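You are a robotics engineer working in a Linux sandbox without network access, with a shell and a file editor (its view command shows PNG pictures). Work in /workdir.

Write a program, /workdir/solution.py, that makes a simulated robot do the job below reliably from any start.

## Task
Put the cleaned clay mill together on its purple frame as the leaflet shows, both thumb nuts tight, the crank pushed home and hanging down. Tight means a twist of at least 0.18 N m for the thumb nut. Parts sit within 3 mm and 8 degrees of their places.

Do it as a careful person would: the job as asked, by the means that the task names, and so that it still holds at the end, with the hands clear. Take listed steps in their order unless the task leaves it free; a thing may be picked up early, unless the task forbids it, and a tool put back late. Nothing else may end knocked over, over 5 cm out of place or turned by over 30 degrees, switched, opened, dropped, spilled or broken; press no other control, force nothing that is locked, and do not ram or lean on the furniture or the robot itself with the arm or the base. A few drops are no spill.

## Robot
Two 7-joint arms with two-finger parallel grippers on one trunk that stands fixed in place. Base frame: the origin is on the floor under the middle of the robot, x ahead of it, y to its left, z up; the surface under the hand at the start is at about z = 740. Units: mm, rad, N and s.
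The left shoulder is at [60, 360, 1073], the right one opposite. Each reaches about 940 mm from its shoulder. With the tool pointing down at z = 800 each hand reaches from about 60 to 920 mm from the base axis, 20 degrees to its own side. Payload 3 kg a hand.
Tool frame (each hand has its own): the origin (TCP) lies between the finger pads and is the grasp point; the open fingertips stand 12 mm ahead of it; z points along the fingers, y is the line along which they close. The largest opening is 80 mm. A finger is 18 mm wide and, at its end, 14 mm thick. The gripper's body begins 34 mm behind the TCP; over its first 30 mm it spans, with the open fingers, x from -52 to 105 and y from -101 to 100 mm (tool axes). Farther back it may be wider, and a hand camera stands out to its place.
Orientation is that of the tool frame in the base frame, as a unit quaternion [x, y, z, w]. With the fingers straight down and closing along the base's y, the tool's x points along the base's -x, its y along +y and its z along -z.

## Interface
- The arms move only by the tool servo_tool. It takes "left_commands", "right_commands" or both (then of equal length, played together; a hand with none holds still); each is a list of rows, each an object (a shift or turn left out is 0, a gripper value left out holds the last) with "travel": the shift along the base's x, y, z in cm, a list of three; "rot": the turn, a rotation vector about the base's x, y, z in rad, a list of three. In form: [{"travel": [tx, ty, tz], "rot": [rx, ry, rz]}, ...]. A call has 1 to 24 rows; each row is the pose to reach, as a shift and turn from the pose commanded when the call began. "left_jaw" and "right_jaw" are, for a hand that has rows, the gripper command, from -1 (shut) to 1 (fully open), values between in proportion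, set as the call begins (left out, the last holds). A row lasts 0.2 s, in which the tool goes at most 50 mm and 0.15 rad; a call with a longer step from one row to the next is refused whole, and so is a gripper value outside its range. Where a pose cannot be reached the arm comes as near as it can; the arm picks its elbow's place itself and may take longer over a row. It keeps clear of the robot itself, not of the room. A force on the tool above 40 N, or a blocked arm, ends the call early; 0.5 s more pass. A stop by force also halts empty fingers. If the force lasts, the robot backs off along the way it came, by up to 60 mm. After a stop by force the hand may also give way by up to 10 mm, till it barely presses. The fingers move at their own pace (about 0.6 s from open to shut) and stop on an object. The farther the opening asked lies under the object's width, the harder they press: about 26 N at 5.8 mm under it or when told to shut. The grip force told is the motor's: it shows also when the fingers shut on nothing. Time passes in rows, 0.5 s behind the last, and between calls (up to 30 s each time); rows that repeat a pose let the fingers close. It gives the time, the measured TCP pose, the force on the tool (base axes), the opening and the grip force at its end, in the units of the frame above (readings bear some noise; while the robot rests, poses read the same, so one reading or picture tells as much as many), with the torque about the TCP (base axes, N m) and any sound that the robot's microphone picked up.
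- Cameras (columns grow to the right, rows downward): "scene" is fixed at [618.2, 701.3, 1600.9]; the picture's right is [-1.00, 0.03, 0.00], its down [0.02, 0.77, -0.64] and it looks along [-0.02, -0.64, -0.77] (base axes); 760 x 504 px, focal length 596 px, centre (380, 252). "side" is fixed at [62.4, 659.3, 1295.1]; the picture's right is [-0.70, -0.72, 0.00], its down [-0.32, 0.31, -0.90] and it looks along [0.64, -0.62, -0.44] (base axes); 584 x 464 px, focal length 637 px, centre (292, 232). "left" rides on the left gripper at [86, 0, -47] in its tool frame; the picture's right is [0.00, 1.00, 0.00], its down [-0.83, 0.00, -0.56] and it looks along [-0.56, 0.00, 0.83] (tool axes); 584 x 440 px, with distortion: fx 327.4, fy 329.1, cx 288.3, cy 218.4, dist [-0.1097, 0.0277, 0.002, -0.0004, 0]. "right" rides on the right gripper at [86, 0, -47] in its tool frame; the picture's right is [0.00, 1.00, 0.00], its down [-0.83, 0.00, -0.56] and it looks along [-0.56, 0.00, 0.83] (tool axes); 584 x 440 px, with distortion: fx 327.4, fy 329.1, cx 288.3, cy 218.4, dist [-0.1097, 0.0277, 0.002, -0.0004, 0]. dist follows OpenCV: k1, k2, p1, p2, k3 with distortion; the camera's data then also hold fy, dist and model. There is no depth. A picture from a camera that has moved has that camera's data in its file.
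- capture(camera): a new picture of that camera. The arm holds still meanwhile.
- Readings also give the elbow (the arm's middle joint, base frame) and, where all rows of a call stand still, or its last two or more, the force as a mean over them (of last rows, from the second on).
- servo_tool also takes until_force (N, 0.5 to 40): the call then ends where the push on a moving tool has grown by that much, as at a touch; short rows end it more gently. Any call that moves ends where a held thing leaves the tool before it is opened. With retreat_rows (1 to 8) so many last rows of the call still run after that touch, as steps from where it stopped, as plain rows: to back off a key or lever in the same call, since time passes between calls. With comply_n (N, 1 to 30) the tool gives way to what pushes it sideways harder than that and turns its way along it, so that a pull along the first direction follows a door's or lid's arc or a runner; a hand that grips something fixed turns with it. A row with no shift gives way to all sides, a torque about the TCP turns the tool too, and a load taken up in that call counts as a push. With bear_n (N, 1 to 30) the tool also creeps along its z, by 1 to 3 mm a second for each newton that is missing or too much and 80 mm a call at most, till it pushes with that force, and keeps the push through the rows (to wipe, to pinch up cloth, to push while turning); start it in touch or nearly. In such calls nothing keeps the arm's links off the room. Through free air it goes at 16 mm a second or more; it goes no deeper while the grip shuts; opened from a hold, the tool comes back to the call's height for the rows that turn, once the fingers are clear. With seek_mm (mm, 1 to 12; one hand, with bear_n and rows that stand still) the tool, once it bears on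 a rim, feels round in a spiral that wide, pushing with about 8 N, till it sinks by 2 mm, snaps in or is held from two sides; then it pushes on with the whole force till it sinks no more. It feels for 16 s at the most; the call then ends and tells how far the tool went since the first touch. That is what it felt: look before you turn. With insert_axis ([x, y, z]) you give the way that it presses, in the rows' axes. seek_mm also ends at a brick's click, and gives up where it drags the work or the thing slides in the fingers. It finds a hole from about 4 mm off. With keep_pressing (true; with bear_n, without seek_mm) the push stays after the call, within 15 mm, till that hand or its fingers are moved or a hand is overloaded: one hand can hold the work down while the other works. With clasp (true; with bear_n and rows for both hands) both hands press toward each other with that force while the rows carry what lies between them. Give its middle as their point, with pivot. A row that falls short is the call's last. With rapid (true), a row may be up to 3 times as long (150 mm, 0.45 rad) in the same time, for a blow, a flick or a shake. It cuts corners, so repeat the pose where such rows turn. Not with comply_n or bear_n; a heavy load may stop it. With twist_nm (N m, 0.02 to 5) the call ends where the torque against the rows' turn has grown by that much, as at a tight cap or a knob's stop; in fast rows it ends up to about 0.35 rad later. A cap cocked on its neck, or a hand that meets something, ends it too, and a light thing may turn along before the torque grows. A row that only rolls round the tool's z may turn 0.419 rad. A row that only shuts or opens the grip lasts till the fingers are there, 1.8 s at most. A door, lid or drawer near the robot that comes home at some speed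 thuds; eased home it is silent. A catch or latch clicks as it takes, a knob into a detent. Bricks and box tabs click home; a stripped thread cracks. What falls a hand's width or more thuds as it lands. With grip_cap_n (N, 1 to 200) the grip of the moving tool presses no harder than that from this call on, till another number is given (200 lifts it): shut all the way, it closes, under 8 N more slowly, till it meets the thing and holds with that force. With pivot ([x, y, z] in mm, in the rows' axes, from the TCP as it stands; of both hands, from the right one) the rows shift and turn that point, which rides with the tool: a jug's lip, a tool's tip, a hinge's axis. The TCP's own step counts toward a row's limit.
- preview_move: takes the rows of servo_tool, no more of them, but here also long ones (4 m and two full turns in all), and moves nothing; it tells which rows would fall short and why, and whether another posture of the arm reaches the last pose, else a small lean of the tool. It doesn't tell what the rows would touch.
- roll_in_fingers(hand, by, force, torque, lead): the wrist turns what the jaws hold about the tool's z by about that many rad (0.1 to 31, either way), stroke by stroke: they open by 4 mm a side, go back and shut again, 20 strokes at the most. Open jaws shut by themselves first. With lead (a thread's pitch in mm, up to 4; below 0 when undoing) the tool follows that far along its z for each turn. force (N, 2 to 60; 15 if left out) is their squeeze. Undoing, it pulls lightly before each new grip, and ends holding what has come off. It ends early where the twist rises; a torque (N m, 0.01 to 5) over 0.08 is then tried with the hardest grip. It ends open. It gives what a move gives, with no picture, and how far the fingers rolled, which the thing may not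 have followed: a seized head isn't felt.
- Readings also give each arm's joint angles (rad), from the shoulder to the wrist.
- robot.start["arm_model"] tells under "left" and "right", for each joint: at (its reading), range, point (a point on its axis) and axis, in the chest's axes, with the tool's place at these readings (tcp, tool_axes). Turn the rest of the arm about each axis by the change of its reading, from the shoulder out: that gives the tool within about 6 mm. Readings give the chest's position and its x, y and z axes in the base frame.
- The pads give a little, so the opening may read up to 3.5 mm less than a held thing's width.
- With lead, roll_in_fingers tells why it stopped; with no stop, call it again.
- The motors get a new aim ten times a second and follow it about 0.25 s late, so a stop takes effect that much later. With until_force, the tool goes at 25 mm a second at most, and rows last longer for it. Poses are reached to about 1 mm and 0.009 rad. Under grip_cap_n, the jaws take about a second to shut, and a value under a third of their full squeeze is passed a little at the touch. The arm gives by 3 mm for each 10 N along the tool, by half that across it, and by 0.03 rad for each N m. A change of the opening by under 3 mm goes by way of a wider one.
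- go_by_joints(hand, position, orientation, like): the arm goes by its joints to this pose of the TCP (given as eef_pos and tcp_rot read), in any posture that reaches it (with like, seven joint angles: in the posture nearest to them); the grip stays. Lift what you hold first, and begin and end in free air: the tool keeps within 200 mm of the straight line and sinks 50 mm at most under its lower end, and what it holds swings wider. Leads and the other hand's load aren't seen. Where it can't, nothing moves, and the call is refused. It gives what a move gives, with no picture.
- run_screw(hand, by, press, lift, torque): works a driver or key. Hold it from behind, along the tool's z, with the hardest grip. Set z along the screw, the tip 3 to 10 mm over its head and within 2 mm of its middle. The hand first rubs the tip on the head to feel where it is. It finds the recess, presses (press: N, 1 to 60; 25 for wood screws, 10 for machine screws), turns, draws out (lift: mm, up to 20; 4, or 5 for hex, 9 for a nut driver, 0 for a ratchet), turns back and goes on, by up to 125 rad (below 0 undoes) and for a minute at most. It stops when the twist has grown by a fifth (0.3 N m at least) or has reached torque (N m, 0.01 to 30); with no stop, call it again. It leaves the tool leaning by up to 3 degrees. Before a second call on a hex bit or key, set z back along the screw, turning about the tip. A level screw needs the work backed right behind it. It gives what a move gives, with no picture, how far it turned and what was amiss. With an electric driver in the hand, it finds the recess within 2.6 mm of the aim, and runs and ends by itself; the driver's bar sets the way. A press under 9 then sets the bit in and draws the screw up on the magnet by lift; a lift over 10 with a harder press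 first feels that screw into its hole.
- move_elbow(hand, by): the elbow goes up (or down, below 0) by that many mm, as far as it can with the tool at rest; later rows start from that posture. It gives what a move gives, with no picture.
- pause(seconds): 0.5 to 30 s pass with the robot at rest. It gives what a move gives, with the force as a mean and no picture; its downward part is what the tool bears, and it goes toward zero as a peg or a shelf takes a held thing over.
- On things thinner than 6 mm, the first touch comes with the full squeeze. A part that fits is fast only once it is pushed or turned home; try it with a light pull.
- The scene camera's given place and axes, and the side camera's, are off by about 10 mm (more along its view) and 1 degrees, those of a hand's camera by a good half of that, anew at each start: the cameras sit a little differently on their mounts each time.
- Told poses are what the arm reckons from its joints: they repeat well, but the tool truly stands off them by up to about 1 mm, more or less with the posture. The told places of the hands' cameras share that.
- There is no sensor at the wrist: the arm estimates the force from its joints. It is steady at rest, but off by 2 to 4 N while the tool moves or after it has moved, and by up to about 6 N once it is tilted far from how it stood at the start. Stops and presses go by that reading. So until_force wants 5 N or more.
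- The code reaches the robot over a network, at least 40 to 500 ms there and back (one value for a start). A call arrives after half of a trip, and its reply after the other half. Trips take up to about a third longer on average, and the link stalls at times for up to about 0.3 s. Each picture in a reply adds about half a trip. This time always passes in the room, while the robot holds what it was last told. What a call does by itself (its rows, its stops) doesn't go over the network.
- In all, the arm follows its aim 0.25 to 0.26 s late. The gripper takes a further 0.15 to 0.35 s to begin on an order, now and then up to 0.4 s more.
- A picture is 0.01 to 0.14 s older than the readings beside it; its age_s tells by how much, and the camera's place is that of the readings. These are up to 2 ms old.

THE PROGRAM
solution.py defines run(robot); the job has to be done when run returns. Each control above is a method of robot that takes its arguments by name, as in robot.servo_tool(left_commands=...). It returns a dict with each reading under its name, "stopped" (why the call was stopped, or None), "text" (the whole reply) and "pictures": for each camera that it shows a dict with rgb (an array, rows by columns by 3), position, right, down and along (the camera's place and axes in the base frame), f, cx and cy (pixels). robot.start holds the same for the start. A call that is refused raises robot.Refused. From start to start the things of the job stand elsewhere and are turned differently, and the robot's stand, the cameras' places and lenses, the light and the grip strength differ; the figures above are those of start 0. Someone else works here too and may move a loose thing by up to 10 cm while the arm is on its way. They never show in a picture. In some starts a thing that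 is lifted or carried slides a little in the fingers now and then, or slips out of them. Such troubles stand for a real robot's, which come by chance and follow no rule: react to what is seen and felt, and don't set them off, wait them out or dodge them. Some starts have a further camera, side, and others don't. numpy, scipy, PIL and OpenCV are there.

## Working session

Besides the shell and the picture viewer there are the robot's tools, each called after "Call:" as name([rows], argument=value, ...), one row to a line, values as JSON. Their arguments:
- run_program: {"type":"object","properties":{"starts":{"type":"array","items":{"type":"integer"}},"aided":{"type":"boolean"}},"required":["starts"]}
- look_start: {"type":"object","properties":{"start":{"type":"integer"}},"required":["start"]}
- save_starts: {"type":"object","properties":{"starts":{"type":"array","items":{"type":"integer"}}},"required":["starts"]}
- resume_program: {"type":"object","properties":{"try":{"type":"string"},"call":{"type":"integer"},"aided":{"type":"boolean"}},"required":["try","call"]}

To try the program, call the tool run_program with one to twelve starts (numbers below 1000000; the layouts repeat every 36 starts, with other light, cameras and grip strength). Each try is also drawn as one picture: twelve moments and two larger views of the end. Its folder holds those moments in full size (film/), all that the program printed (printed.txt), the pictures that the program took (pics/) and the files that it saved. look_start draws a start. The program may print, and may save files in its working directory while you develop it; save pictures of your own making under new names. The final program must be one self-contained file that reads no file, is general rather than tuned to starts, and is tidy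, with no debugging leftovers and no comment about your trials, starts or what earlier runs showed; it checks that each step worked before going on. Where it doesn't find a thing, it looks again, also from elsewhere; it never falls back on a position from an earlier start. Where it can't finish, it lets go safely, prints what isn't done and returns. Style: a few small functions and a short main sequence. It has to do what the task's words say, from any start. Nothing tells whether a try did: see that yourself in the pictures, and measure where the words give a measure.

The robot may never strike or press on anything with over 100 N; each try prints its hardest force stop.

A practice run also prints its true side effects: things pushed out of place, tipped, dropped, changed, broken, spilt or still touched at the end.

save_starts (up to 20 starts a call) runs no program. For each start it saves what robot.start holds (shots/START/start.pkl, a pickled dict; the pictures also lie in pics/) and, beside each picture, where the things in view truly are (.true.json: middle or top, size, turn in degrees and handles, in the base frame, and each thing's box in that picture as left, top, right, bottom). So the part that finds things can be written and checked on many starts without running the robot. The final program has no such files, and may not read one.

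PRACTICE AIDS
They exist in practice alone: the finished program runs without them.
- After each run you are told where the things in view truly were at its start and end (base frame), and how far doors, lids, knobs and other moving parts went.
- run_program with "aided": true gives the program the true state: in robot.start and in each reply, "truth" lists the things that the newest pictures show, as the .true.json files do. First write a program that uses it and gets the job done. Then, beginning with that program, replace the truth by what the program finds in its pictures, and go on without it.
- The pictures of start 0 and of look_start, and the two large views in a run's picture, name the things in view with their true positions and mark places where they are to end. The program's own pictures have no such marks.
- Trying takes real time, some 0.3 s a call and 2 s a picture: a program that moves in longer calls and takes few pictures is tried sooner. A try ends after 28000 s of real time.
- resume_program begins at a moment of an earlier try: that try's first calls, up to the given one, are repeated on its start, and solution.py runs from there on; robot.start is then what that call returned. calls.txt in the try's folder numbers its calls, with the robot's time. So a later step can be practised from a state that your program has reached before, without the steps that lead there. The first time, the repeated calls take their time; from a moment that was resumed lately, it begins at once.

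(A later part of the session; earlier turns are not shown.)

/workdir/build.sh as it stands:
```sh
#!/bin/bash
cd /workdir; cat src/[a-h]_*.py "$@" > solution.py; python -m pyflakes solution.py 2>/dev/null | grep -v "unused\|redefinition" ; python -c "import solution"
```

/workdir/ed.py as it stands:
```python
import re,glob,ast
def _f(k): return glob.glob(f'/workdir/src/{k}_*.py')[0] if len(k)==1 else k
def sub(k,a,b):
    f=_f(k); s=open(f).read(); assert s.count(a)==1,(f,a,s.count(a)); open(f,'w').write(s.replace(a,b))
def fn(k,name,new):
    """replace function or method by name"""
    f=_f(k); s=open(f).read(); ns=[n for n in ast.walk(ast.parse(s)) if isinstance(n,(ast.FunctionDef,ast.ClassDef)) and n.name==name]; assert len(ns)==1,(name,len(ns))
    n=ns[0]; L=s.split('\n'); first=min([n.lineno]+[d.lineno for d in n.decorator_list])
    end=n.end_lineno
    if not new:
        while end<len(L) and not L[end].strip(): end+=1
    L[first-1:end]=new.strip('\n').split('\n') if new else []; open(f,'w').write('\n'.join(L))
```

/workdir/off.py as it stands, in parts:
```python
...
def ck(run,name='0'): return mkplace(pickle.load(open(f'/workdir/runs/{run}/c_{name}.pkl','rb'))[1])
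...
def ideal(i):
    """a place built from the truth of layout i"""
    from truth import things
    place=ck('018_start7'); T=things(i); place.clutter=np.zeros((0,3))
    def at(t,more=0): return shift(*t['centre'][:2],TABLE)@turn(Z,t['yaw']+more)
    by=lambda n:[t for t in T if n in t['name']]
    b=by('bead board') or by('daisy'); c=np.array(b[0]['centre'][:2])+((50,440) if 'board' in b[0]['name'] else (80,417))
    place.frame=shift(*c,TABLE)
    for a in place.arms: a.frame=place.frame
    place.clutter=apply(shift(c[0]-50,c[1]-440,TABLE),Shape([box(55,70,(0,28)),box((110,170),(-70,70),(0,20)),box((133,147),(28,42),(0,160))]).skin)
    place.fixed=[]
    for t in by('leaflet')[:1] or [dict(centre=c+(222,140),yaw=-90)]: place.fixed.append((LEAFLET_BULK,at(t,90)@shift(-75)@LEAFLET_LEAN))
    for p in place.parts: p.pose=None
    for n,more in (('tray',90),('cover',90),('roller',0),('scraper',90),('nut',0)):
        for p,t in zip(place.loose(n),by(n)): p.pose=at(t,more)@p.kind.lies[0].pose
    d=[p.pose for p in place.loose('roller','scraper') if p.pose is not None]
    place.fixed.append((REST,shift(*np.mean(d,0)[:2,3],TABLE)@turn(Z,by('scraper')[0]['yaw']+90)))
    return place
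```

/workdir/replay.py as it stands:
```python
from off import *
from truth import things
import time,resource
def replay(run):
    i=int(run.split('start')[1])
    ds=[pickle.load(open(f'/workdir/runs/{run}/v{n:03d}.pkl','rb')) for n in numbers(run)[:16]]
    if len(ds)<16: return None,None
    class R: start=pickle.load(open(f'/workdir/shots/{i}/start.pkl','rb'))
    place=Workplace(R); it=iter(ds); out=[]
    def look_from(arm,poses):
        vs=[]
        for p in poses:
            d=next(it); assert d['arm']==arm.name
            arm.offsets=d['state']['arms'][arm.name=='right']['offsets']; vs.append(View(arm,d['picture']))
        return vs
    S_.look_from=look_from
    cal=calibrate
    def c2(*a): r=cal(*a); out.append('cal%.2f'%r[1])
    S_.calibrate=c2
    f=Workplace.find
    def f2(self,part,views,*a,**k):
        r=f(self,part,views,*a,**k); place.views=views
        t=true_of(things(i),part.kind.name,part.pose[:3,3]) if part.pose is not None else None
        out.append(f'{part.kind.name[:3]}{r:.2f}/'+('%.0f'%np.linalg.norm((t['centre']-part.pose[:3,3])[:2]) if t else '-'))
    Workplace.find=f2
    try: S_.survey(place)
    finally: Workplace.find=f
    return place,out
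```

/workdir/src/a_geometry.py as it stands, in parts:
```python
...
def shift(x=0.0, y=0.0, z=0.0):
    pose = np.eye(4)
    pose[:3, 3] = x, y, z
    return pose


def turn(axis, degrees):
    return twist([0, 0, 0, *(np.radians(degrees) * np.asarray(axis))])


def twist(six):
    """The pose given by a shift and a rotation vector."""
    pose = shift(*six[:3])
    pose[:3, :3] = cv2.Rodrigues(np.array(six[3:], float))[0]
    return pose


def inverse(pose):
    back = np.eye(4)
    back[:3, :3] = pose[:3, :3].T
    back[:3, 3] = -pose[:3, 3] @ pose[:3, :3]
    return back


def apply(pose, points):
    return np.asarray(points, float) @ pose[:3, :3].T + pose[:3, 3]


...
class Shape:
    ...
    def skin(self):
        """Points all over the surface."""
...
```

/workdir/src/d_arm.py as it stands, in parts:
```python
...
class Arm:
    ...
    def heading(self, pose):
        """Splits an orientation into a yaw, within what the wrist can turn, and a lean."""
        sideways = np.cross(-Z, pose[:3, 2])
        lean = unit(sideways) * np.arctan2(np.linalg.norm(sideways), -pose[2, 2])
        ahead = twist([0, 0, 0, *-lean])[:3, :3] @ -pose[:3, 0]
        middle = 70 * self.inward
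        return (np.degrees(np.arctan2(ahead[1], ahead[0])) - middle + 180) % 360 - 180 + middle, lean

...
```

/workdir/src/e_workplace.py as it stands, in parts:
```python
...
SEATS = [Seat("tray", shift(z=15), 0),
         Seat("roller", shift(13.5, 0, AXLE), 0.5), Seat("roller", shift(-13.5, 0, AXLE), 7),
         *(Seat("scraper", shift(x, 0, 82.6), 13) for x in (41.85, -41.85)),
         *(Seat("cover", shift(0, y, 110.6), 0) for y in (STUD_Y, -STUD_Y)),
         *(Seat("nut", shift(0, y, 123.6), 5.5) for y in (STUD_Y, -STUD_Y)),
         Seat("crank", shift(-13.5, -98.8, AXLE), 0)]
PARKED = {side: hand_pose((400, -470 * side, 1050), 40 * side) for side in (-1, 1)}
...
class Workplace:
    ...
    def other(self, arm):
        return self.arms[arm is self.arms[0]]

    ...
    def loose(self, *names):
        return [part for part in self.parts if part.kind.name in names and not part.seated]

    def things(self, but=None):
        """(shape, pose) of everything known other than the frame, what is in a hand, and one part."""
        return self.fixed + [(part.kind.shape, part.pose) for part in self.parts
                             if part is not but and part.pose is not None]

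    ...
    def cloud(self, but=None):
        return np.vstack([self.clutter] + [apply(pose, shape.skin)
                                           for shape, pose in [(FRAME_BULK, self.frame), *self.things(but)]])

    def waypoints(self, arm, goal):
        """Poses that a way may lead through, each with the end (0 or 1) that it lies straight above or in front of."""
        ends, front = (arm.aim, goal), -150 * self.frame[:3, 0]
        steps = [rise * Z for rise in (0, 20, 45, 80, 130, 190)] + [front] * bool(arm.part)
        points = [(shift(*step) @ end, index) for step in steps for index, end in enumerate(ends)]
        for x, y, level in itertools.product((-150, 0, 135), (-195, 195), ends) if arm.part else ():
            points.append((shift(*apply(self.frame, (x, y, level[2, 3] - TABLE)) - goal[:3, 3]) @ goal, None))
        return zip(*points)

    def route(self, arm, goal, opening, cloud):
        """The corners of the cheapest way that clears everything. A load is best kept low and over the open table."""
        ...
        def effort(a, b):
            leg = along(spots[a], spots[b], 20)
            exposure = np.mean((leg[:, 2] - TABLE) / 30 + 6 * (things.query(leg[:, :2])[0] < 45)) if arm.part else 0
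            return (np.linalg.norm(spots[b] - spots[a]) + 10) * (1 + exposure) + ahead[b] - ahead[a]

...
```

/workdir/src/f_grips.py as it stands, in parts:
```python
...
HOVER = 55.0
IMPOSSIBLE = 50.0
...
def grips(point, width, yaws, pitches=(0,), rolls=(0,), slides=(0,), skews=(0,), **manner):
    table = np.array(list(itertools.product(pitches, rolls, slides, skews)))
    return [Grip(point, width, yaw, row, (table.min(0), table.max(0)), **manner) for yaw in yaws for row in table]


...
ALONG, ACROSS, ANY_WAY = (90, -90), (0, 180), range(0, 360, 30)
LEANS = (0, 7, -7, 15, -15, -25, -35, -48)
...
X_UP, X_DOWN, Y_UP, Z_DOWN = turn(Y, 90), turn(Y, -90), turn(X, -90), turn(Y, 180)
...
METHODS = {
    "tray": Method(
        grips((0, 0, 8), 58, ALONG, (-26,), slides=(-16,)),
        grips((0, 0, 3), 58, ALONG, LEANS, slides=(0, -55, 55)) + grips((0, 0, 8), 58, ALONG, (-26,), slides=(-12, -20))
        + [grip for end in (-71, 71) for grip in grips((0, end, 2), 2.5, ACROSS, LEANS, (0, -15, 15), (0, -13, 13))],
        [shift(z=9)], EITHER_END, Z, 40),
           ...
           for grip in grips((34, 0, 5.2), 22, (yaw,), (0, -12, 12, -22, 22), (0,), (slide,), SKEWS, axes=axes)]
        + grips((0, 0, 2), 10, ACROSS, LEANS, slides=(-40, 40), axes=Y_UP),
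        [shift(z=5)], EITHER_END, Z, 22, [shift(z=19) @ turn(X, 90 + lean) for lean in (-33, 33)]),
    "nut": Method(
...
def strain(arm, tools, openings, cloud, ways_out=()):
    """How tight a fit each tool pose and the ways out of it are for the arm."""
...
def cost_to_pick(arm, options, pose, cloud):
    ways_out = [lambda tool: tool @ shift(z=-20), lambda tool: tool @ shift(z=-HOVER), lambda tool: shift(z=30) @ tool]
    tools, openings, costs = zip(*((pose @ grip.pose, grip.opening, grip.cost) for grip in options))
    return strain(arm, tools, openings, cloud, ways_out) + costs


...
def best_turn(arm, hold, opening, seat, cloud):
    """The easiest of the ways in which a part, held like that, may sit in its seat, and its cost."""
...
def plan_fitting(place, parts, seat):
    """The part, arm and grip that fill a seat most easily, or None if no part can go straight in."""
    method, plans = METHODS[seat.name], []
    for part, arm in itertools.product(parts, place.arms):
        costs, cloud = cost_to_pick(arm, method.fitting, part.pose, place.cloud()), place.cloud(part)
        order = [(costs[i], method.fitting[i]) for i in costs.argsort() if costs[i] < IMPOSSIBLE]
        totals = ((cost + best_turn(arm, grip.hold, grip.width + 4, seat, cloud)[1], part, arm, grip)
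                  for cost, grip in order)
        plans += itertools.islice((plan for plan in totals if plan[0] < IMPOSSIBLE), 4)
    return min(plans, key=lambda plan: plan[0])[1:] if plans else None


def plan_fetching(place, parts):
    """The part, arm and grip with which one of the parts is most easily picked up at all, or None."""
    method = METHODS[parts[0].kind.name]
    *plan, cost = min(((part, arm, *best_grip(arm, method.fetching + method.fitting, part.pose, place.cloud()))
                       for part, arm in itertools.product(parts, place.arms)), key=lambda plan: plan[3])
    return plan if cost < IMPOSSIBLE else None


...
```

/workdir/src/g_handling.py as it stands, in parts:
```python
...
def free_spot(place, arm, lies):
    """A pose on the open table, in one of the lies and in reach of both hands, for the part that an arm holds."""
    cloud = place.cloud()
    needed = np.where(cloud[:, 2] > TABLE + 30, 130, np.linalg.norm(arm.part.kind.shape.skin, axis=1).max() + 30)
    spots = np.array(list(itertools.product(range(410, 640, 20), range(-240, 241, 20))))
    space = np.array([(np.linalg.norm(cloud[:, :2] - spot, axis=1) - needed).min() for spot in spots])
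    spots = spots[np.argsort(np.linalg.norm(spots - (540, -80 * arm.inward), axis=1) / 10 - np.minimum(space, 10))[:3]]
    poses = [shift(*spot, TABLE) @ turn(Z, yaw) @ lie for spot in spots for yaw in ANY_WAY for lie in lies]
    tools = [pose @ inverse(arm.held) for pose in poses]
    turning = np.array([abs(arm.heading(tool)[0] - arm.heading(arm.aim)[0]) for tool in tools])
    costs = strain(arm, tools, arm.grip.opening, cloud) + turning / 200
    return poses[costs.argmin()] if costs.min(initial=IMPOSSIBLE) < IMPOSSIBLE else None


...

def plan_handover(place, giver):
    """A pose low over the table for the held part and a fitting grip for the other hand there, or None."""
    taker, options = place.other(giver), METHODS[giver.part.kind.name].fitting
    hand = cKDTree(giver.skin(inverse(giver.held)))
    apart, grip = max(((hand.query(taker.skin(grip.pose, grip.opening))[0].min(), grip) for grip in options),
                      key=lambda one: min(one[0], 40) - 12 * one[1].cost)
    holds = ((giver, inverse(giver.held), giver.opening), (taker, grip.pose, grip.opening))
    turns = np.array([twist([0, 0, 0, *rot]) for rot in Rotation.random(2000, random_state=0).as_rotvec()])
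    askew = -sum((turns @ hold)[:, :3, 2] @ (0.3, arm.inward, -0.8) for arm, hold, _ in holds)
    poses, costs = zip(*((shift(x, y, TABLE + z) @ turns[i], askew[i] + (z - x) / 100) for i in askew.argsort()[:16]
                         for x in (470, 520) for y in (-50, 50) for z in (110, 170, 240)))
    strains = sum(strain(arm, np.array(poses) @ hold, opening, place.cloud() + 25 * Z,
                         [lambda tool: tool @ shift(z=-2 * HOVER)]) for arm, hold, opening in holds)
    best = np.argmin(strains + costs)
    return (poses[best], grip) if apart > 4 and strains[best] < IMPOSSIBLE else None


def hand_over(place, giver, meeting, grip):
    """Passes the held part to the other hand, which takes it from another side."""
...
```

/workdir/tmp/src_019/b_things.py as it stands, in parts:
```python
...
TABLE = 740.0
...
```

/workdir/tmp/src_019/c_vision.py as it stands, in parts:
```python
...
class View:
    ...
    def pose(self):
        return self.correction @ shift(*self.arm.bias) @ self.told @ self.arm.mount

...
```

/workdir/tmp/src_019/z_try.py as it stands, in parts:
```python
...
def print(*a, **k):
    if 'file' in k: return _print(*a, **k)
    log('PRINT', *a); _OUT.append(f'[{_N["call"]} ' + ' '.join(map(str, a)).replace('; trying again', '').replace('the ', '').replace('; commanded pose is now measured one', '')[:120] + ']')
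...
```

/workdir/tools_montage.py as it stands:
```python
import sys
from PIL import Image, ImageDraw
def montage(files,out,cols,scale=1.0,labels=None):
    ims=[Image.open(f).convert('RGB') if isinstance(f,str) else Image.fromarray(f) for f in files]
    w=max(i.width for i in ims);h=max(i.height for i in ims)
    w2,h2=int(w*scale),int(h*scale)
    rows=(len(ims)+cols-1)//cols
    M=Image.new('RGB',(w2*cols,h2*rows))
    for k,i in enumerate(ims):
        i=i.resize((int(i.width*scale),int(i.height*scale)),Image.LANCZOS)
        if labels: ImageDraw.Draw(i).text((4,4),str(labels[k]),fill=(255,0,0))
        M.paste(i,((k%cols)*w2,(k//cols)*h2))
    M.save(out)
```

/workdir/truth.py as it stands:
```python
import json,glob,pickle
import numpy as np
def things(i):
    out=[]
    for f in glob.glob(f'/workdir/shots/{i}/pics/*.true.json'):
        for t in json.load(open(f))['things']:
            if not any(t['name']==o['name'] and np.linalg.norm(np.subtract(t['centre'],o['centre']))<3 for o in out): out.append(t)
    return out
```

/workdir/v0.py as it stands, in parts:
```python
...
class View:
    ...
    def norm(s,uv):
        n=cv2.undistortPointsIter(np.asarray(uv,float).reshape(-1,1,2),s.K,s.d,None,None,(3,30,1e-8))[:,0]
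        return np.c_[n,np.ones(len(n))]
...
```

```bash
cd /workdir && cat > tmp/x.py <<'EOF'
from off import *
import time
for run in ['019_start43','018_start16','019_start5']:
    place=ck(run); print(run, place.frame[:3,3])
    for seat in SEATS:
        parts=[p for p in place.loose(seat.name) if p.pose is not None]
        plan=plan_fitting(place,parts,seat)
        if not plan:
            print(seat.name,'no fit'); parts[0].pose=place.frame@seat.pose; parts[0].seated=True; continue
        part,arm,grip=plan
        arm.aim=PARKED[arm.inward]; t=time.time()
        c0,_=place.route(arm,part.pose@grip.pose@shift(z=-HOVER),grip.opening,place.cloud()); t0=time.time()-t
        arm.aim=shift(z=30)@part.pose@grip.pose; arm.part,arm.grip,arm.held,part.pose=part,grip,inverse(grip.hold),None
        sitting,cost=best_turn(arm,grip.hold,grip.width+2,seat,place.cloud()); m=METHODS[seat.name]
        goal=arm.frame@shift(*(14+m.entry)*m.out)@sitting@grip.hold
        t=time.time(); c,tight=place.route(arm,goal,grip.width,place.cloud())
        print(' ',seat.name,arm.name,len(c0),'%.1f %.1fs'%(t0,time.time()-t),tight,*[apply(inverse(place.frame),p[:3,3]).round().astype(int) for p in [arm.aim,*c]])
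        part.pose=place.frame@seat.pose; part.seated=True; arm.part=None
EOF
python - < tmp/x.py
```

```text
019_start43 [755.2   0.2 740.3]
tray no fit
  roller left 1 0.1 2.6s True [ -1 220  56] [ -1 220 136] [ 12   3 177] [ 12   3 132]
  roller left 1 0.1 1.7s True [ 56 213  55] [ 56 213 135] [-16   3 211] [-16   3 131]
  scraper left 1 0.1 2.1s False [-99 251  80] [-99 251 100] [  0 195 164] [ 42   0 209] [ 42   0 164]
  scraper left 1 0.1 0.6s False [-56 239  78] [-192   -1  162] [-42  -1 162]
  cover right 2 0.2 2.5s False [  76 -276   45] [  76 -276   65] [   0 -195  158] [ -1  88 157]
cover no fit
  nut left 1 0.1 0.9s False [-310 -140   44] [-150   87  157] [  0  87 157]
  nut right 1 0.1 0.8s False [-210  237   44] [-210  237   89] [  0 -88 157]
  crank right 1 0.1 0.2s False [-175 -156   46] [-150 -195   46] [ -74 -182   98]
018_start16 [704.1 -98.9 740.5]
tray no fit
  roller left 1 0.1 2.0s True [ 53 238  55] [ 53 238 135] [ 13   3 212] [ 13   3 132]
  roller left 1 0.1 1.7s True [ -3 250  55] [ -3 250 135] [-16   3 176] [-16   3 131]
  scraper right 1 0.1 2.4s False [-98 288  78] [-150  195  163] [ 42   0 207] [ 42   0 162]
  scraper left 1 0.1 1.0s False [-56 273  78] [-150  195   78] [-42  -1 182] [-42  -1 162]
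  cover right 1 0.1 2.3s False [  75 -210   43] [   0 -195  156] [  0  88 155]
  cover right 1 0.1 0.7s False [-308 -169   45] [-149  -88  157] [  1 -88 157]
  nut right 1 0.1 1.7s False [-128   44   44] [-128   44   64] [-150   88  157] [  0  88 157]
  nut right 1 0.1 0.8s False [-118 -293   44] [   0 -195  158] [  0 -88 157]
  crank right 1 0.1 0.2s False [-106 -222   46] [ -74 -182   98]
019_start5 [705.5   0.6 740.1]
tray no fit
  roller left 1 0.1 3.0s True [-25 291  56] [-25 291  76] [-150  195  132] [-137    3  132] [ 13   3 152] [ 13   3 132]
  roller left 1 0.1 1.4s True [ 29 309  56] [ 29 309 136] [-16   3 176] [-16   3 131]
  scraper left 1 0.1 2.9s False [-79 269  78] [-79 269 158] [ 41  -1 207] [ 41  -1 162]
  scraper left 1 0.1 0.7s False [-121  256   78] [-271  256   78] [-192   -1  162] [-42  -1 162]
  cover left 1 0.1 1.1s False [-133  -67   44] [-133  -67  174] [  0  87 155]
cover no fit
  nut left 1 0.1 1.8s False [-147  130   44] [-147  130   89] [-150   87  157] [  0  87 157]
  nut right 2 0.2 1.2s False [  65 -143   45] [  65 -143  175] [  0 -88 157]
  crank right 1 0.1 0.2s False [-205 -258   46] [ -74 -182   98]
```

```bash
cd /workdir && cat > tmp/y.py <<'EOF'
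from off import *
import time
for name,lies in (('nut',(1,2)),('cover',(1,)),('scraper',(1,))):
  for li in lies:
    for xy,yaw in (((540,-80),0),((520,60),100),((480,-30),200),((700,-230),290)):
        place=ck('019_start43')
        for p in place.parts:
            if p.kind.name in('nut','cover','crank','tray'): p.pose=None
        part=place.loose(name)[0]; pose=shift(*xy,TABLE)@turn(Z,yaw)@part.kind.lies[li].pose
        part.pose=max((pose @ same for same in part.kind.symmetries), key=lambda one: one[2, :3] @ (0.2, 0.1, 1))
        plan=plan_fetching(place,[part])
        if not plan: print(name,li,xy,'none'); continue
        _,arm,grip=plan; arm.aim=shift(z=30)@part.pose@grip.pose
        lean=np.degrees(np.arccos(-arm.aim[2,2]))
        arm.part,arm.grip,arm.held,part.pose=part,grip,inverse(grip.hold),None
        arm.readings[arm.name+'_opening']=grip.width
        m=METHODS[name]; s=free_spot(place,arm,m.laid+m.tipped)
        print(name,li,xy,arm.name,'lean %.0f cost %.1f'%(lean,grip.cost),'z in part',grip.hold[:3,2],'spot',None if s is None else s[2,:3],'handover',s is None and plan_handover(place,arm) is not None)
EOF
python - < tmp/y.py
```

```text
nut 1 (540, -80) right lean 48 cost 1.2 z in part [ 0.6 -0.4  0.7] spot None handover False
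nut 1 (520, 60) left lean 48 cost 1.2 z in part [-0.4  0.6  0.7] spot None handover True
nut 1 (480, -30) left lean 48 cost 1.2 z in part [-0.6 -0.4  0.7] spot None handover False
nut 1 (700, -230) right lean 48 cost 1.2 z in part [0.4 0.6 0.7] spot None handover False
nut 2 (540, -80) none
nut 2 (520, 60) none
nut 2 (480, -30) none
nut 2 (700, -230) none
cover 1 (540, -80) left lean 0 cost 0.7 z in part [ 0. -1. -0.] spot None handover True
cover 1 (520, 60) right lean 0 cost 0.7 z in part [ 0. -1. -0.] spot None handover True
cover 1 (480, -30) left lean 0 cost 0.7 z in part [ 0. -1. -0.] spot None handover True
cover 1 (700, -230) right lean 0 cost 0.7 z in part [-0. -1. -0.] spot None handover True
scraper 1 (540, -80) left lean 0 cost 0.3 z in part [-1. -0. -0.] spot None handover True
scraper 1 (520, 60) right lean 0 cost 0.3 z in part [-1. -0. -0.] spot None handover True
scraper 1 (480, -30) left lean 0 cost 0.3 z in part [-1.  0. -0.] spot None handover False
scraper 1 (700, -230) right lean 0 cost 0.3 z in part [-1.  0. -0.] spot None handover True
```

```bash
cd /workdir && cat > tmp/e1.py <<'EOF'
from ed import *
sub('e', "key=lambda one: one[2, :3] @ (0.2, 0.1, 1))", "key=lambda one: one[2, :3] ** 3 @ (1.1, 1, 1.2))")
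sub('e', "np.mean((leg[:, 2] - TABLE) / 30 + 6 * (things.query(leg[:, :2])[0] < 45)) if arm.part else 0\n            return (np.linalg.norm(spots[b] - spots[a]) + 10) * (1 + exposure) + ahead[b] - ahead[a]",
         "np.mean(((leg[:, 2] - TABLE) / 45) ** 2 + 12 * (things.query(leg[:, :2])[0] < 45))\n            return (np.linalg.norm(spots[b] - spots[a]) + 10) * (1 + exposure * bool(arm.part)) + ahead[b] - ahead[a]")
sub('f', "[shift(z=19) @ turn(X, 90 + lean) for lean in (-33, 33)]", "[shift(z=16.5) @ turn(X, 90 + lean) for lean in (-32, 32)]")
sub('f', "grips((0, 0, 2), 10, ACROSS, LEANS, slides=(-40, 40), axes=Y_UP)", "grips((0, 0, 6), 10, ACROSS, LEANS, slides=(0, -40, 40), axes=Y_UP)")
fn('g', 'plan_handover', '''
def plan_handover(place, giver):
    """A pose low over the table for the held part and a fitting grip for the other hand there, or None."""
    taker, hand, cloud = place.other(giver), cKDTree(giver.skin(inverse(giver.held))), place.cloud() + 25 * Z
    apart = {grip: min(hand.query(taker.skin(grip.pose, grip.opening))[0].min(), 40)
             for grip in METHODS[giver.part.kind.name].fitting}
    turns = np.array([twist([0, 0, 0, *rot]) for rot in Rotation.random(4000, random_state=0).as_rotvec()])
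    for grip in sorted((grip for grip in apart if apart[grip] > 3), key=lambda grip: 12 * grip.cost - apart[grip]):
        holds = ((giver, inverse(giver.held), giver.opening), (taker, grip.pose, grip.opening))
        askew = -sum((turns @ hold)[:, :3, 2] @ (0.3, arm.inward, -0.8) for arm, hold, _ in holds)
        poses, costs = zip(*((shift(x, y, TABLE + z) @ turns[i], askew[i] + (z - x) / 100) for i in askew.argsort()[:60]
                             for x in (470, 520) for y in (-50, 50) for z in (110, 170, 240)))
        strains = sum(strain(arm, np.array(poses) @ hold, opening, cloud, [lambda tool: tool @ shift(z=-2 * HOVER)])
                      for arm, hold, opening in holds)
        if strains.min() < IMPOSSIBLE:
            return poses[np.argmin(strains + costs)], grip
    return None
''')
EOF
python - < tmp/e1.py && ./build.sh && sed -i "s/s is None and plan_handover(place,arm) is not None/s is None and (lambda h: h and h[0][:3,3])(plan_handover(place,arm))/" tmp/y.py && (time python - < tmp/y.py) && python - < tmp/x.py
```

```text
nut 1 (540, -80) right lean 48 cost 1.2 z in part [ 0.6 -0.4  0.7] spot None handover [520. -50. 980.]
nut 1 (520, 60) left lean 48 cost 1.2 z in part [-0.4  0.6  0.7] spot None handover [520.  50. 850.]
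nut 1 (480, -30) left lean 48 cost 1.2 z in part [-0.6 -0.4  0.7] spot None handover [520.  50. 980.]
nut 1 (700, -230) right lean 48 cost 1.2 z in part [0.4 0.6 0.7] spot None handover [520.  50. 980.]
nut 2 (540, -80) none
nut 2 (520, 60) none
nut 2 (480, -30) none
nut 2 (700, -230) none
cover 1 (540, -80) left lean 0 cost 0.0 z in part [ 0. -1. -0.] spot [ 0.   0.8 -0.5] handover False
cover 1 (520, 60) right lean 0 cost 0.0 z in part [ 0. -1. -0.] spot [ 0.   0.8 -0.5] handover False
cover 1 (480, -30) left lean 0 cost 0.0 z in part [ 0. -1. -0.] spot [0.  0.8 0.5] handover False
cover 1 (700, -230) right lean 0 cost 0.0 z in part [-0. -1. -0.] spot [0.  0.8 0.5] handover False
scraper 1 (540, -80) left lean 0 cost 0.3 z in part [-1. -0. -0.] spot None handover [520. -50. 850.]
scraper 1 (520, 60) right lean 0 cost 0.3 z in part [-1. -0. -0.] spot None handover [520.  50. 910.]
scraper 1 (480, -30) left lean 0 cost 0.3 z in part [-1.  0. -0.] spot None handover [520. -50. 980.]
scraper 1 (700, -230) right lean 0 cost 0.3 z in part [-1.  0. -0.] spot None handover [520. -50. 850.]
019_start43 [755.2   0.2 740.3]
tray no fit
  roller left 1 0.1 3.5s True [ -1 220  56] [ -1 220 136] [ 12   3 177] [ 12   3 132]
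  roller left 1 0.1 2.5s True [ 56 213  55] [ 56 213 135] [-16   3 211] [-16   3 131]
  scraper left 1 0.1 2.8s False [-99 251  80] [-99 251 100] [  0 195 164] [ 42   0 209] [ 42   0 164]
  scraper left 1 0.1 1.0s False [-56 239  78] [-192   -1  162] [-42  -1 162]
  cover right 2 0.3 2.5s False [  76 -276   45] [  76 -276   65] [   0 -195  158] [ -1  88 157]
cover no fit
  nut left 1 0.1 1.1s False [-310 -140   44] [-310 -140   89] [  0  87 157]
  nut right 1 0.1 1.2s False [-210  237   44] [-210  237   89] [  0 -88 157]
  crank right 1 0.1 0.2s False [-175 -156   46] [-150 -195   46] [ -74 -182   98]
018_start16 [704.1 -98.9 740.5]
tray no fit
  roller left 1 0.1 2.7s True [ 53 238  55] [ 53 238 135] [ 13   3 212] [ 13   3 132]
  roller left 1 0.1 2.8s True [ -3 250  55] [ -3 250 135] [-16   3 176] [-16   3 131]
  scraper right 1 0.1 3.3s False [-98 288  78] [-248  288   78] [ 42   0 207] [ 42   0 162]
  scraper left 1 0.1 0.7s False [-56 273  78] [-150  195   78] [-42  -1 182] [-42  -1 162]
  cover right 1 0.1 2.5s False [  75 -210   43] [   0 -195  156] [  0  88 155]
  cover right 1 0.1 0.8s False [-308 -169   45] [-149  -88  157] [  1 -88 157]
  nut right 1 0.1 2.7s False [-128   44   44] [-128   44   64] [-150   88  157] [  0  88 157]
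  nut right 1 0.1 1.0s False [-118 -293   44] [   0 -195  158] [  0 -88 157]
  crank right 1 0.1 0.1s False [-106 -222   46] [ -74 -182   98]
019_start5 [705.5   0.6 740.1]
tray no fit
  roller left 1 0.1 2.5s True [-25 291  56] [-25 291  76] [-150  195  132] [-137    3  132] [ 13   3 152] [ 13   3 132]
  roller left 1 0.1 2.0s True [ 29 309  56] [ 29 309 136] [-16   3 176] [-16   3 131]
  scraper left 1 0.1 2.4s False [-79 269  78] [-79 269  98] [-109   -1  162] [ 41  -1 207] [ 41  -1 162]
  scraper left 1 0.1 0.8s False [-121  256   78] [-271  256   78] [-192   -1  162] [-42  -1 162]
  cover left 1 0.1 1.4s False [-133  -67   44] [-150   87  155] [  0  87 155]
cover no fit
  nut left 1 0.1 2.2s False [-147  130   44] [-147  130   89] [-150   87  157] [  0  87 157]
  nut right 2 0.3 2.0s False [  65 -143   45] [  65 -143  125] [   0 -195  157] [  0 -88 157]
  crank right 1 0.1 0.3s False [-205 -258   46] [-150 -195   46] [ -74 -182   98]
real	0m38.382s
user	0m38.521s
sys	0m0.032s
```

```bash
cd /workdir && cat > tmp/e1.py <<'EOF'
from ed import *
sub('e', "        for x, y, level in itertools.product((-150, 0, 135), (-195, 195), ends) if arm.part else ():", "        abreast = apply(inverse(self.frame), goal[:3, 3])[1]\n        for x, y, level in itertools.product((-150, 0, 135), (-195, abreast, 195), ends) if arm.part else ():")
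sub('f', "        order = [(costs[i], method.fitting[i]) for i in costs.argsort() if costs[i] < IMPOSSIBLE]", "        carry = np.linalg.norm((place.frame @ seat.pose - part.pose)[:3, 3]) / 400\n        order = [(costs[i] + carry, method.fitting[i]) for i in costs.argsort() if costs[i] < IMPOSSIBLE]")
EOF
python - < tmp/e1.py && ./build.sh && cat > tmp/z.py <<'EOF'
from off import *
place=ck('019_start43')
for p in place.parts:
    if p.kind.name in('nut','cover','crank','tray'): p.pose=None
part=place.loose('nut')[0]; pose=shift(540,-80,TABLE)@part.kind.lies[2].pose
part.pose=max((pose @ same for same in part.kind.symmetries), key=lambda one: one[2, :3] ** 3 @ (1.1, 1, 1.2))
print(part.pose)
G=grips((-2.5, 0, 0), 27, ACROSS, LEANS, axes=X_UP, centred=True)
print(cost_to_pick(place.arms[1],G,part.pose,place.cloud()))
EOF
python - < tmp/z.py; grep -n "0.2, 0.1, 1" tmp/y.py
```

```text
[[  0.    0.   -1.  540. ]
 [  0.    1.    0.  -80. ]
 [  1.    0.    0.  753.3]
 [  0.    0.    0.    1. ]]
[   0.8    1.     0.9    1.3    1.1    1.4    1.6   87.1    0.8    0.9    1.     1.1    1.3    2.1 5920.2 5920.6]
10:        part.pose=max((pose @ same for same in part.kind.symmetries), key=lambda one: one[2, :3] @ (0.2, 0.1, 1))
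```

```bash
cd /workdir && cat > tmp/e1.py <<'EOF'
from ed import *
sub('g', "    turning = np.array([abs(arm.heading(tool)[0] - arm.heading(arm.aim)[0]) for tool in tools])\n    costs = strain(arm, tools, arm.grip.opening, cloud) + turning / 200", "    costs = strain(arm, tools, arm.grip.opening, cloud) + [abs(arm.heading(tool)[0] - 80 * arm.inward) / 200 for tool in tools]")
EOF
python - < tmp/e1.py && ./build.sh && sed -i 's/one\[2, :3\] @ (0.2, 0.1, 1)/one[2, :3] ** 3 @ (1.1, 1, 1.2)/; s/((.nut.,(1,2)),(.cover.,(1,)),(.scraper.,(1,)))/(("nut",(2,)),)/' tmp/y.py && python - < tmp/y.py && python - < tmp/x.py | head -24; cat > tmp/z.py <<'EOF'
from replay import *
for r in ['018_start16','018_start7','018_start25']:
    p,o=replay(r); print(r,*o)
EOF
python - < tmp/z.py
```

```text
nut 2 (540, -80) left lean 0 cost 12.0 z in part [-1.  0. -0.] spot None handover None
nut 2 (520, 60) left lean 48 cost 1.2 z in part [-0.7 -0.  -0.7] spot [0.3 0.  1. ] handover False
nut 2 (480, -30) left lean 48 cost 1.2 z in part [-0.7 -0.  -0.7] spot [0.3 0.  1. ] handover False
nut 2 (700, -230) right lean 48 cost 1.2 z in part [-0.7  0.   0.7] spot None handover [520.  50. 850.]
019_start43 [755.2   0.2 740.3]
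tray no fit
  roller left 1 0.1 2.7s True [ 56 213  55] [ 56 213 135] [ 13   3 177] [ 13   3 132]
  roller left 1 0.1 3.5s True [ -1 220  56] [ -1 220 136] [-16   3 176] [-16   3 131]
  scraper left 1 0.2 4.7s False [-56 239  80] [-56 239 100] [  0 195 164] [ 42   0 209] [ 42   0 164]
  scraper left 1 0.1 1.9s False [-99 251  78] [-150   -1  162] [-42  -1 162]
  cover right 2 0.4 6.6s False [  76 -276   45] [  76 -276   65] [   0 -195  158] [ -1  88 157]
cover no fit
  nut left 1 0.1 1.5s False [-210  237   44] [-150   87   45] [-150   87  157] [  0  87 157]
  nut right 1 0.1 2.0s False [-310 -140   44] [-150 -195   45] [   0 -195  158] [  0 -88 157]
  crank right 1 0.1 0.3s False [-175 -156   46] [-150 -182   46] [ -74 -182   98]
018_start16 [704.1 -98.9 740.5]
tray no fit
  roller left 1 0.1 4.6s True [ 53 238  55] [ 53 238 135] [ 13   3 212] [ 13   3 132]
  roller left 1 0.1 3.5s True [ -3 250  55] [ -3 250 135] [-16   3 176] [-16   3 131]
  scraper right 1 0.1 5.8s False [-98 288  78] [-248  288   78] [ 42   0 207] [ 42   0 162]
  scraper left 1 0.1 0.8s False [-56 273  78] [-150  195   78] [-42  -1 182] [-42  -1 162]
  cover right 1 0.1 3.0s False [  75 -210   43] [   0 -195  156] [  0  88 155]
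  cover right 1 0.1 2.1s False [-308 -169   45] [-150  -88   46] [-149  -88  157] [  1 -88 157]
  nut right 1 0.1 4.2s False [-128   44   44] [-128   44   64] [-150   88  157] [  0  88 157]
  nut right 1 0.1 1.2s False [-118 -293   44] [   0 -195  158] [  0 -88 157]
  crank right 1 0.1 0.1s False [-106 -222   46] [ -74 -182   98]
019_start5 [705.5   0.6 740.1]
tray no fit
018_start16 cal0.89 cal0.93 tra0.78/2 cov0.97/1 cov0.86/1 rol0.74/1 rol0.71/1 cra0.74/33 scr0.63/0 scr0.64/2 nut0.82/1 nut0.68/1
018_start7 cal0.93 cal0.94 tra0.88/1 cov1.02/1 cov1.00/1 rol0.82/1 rol0.79/1 cra0.78/33 scr0.70/1 scr0.61/1 nut0.81/1 nut0.72/1
018_start25 cal0.92 cal0.95 tra0.79/1 cov0.87/1 cov0.75/0 rol0.71/2 rol0.67/1 cra0.64/33 scr0.60/1 scr0.50/1 nut0.57/1 nut0.49/1
```

```bash
cd /workdir && ./build.sh src/y_debug.py src/z_try.py
```

```text
(no output)
```

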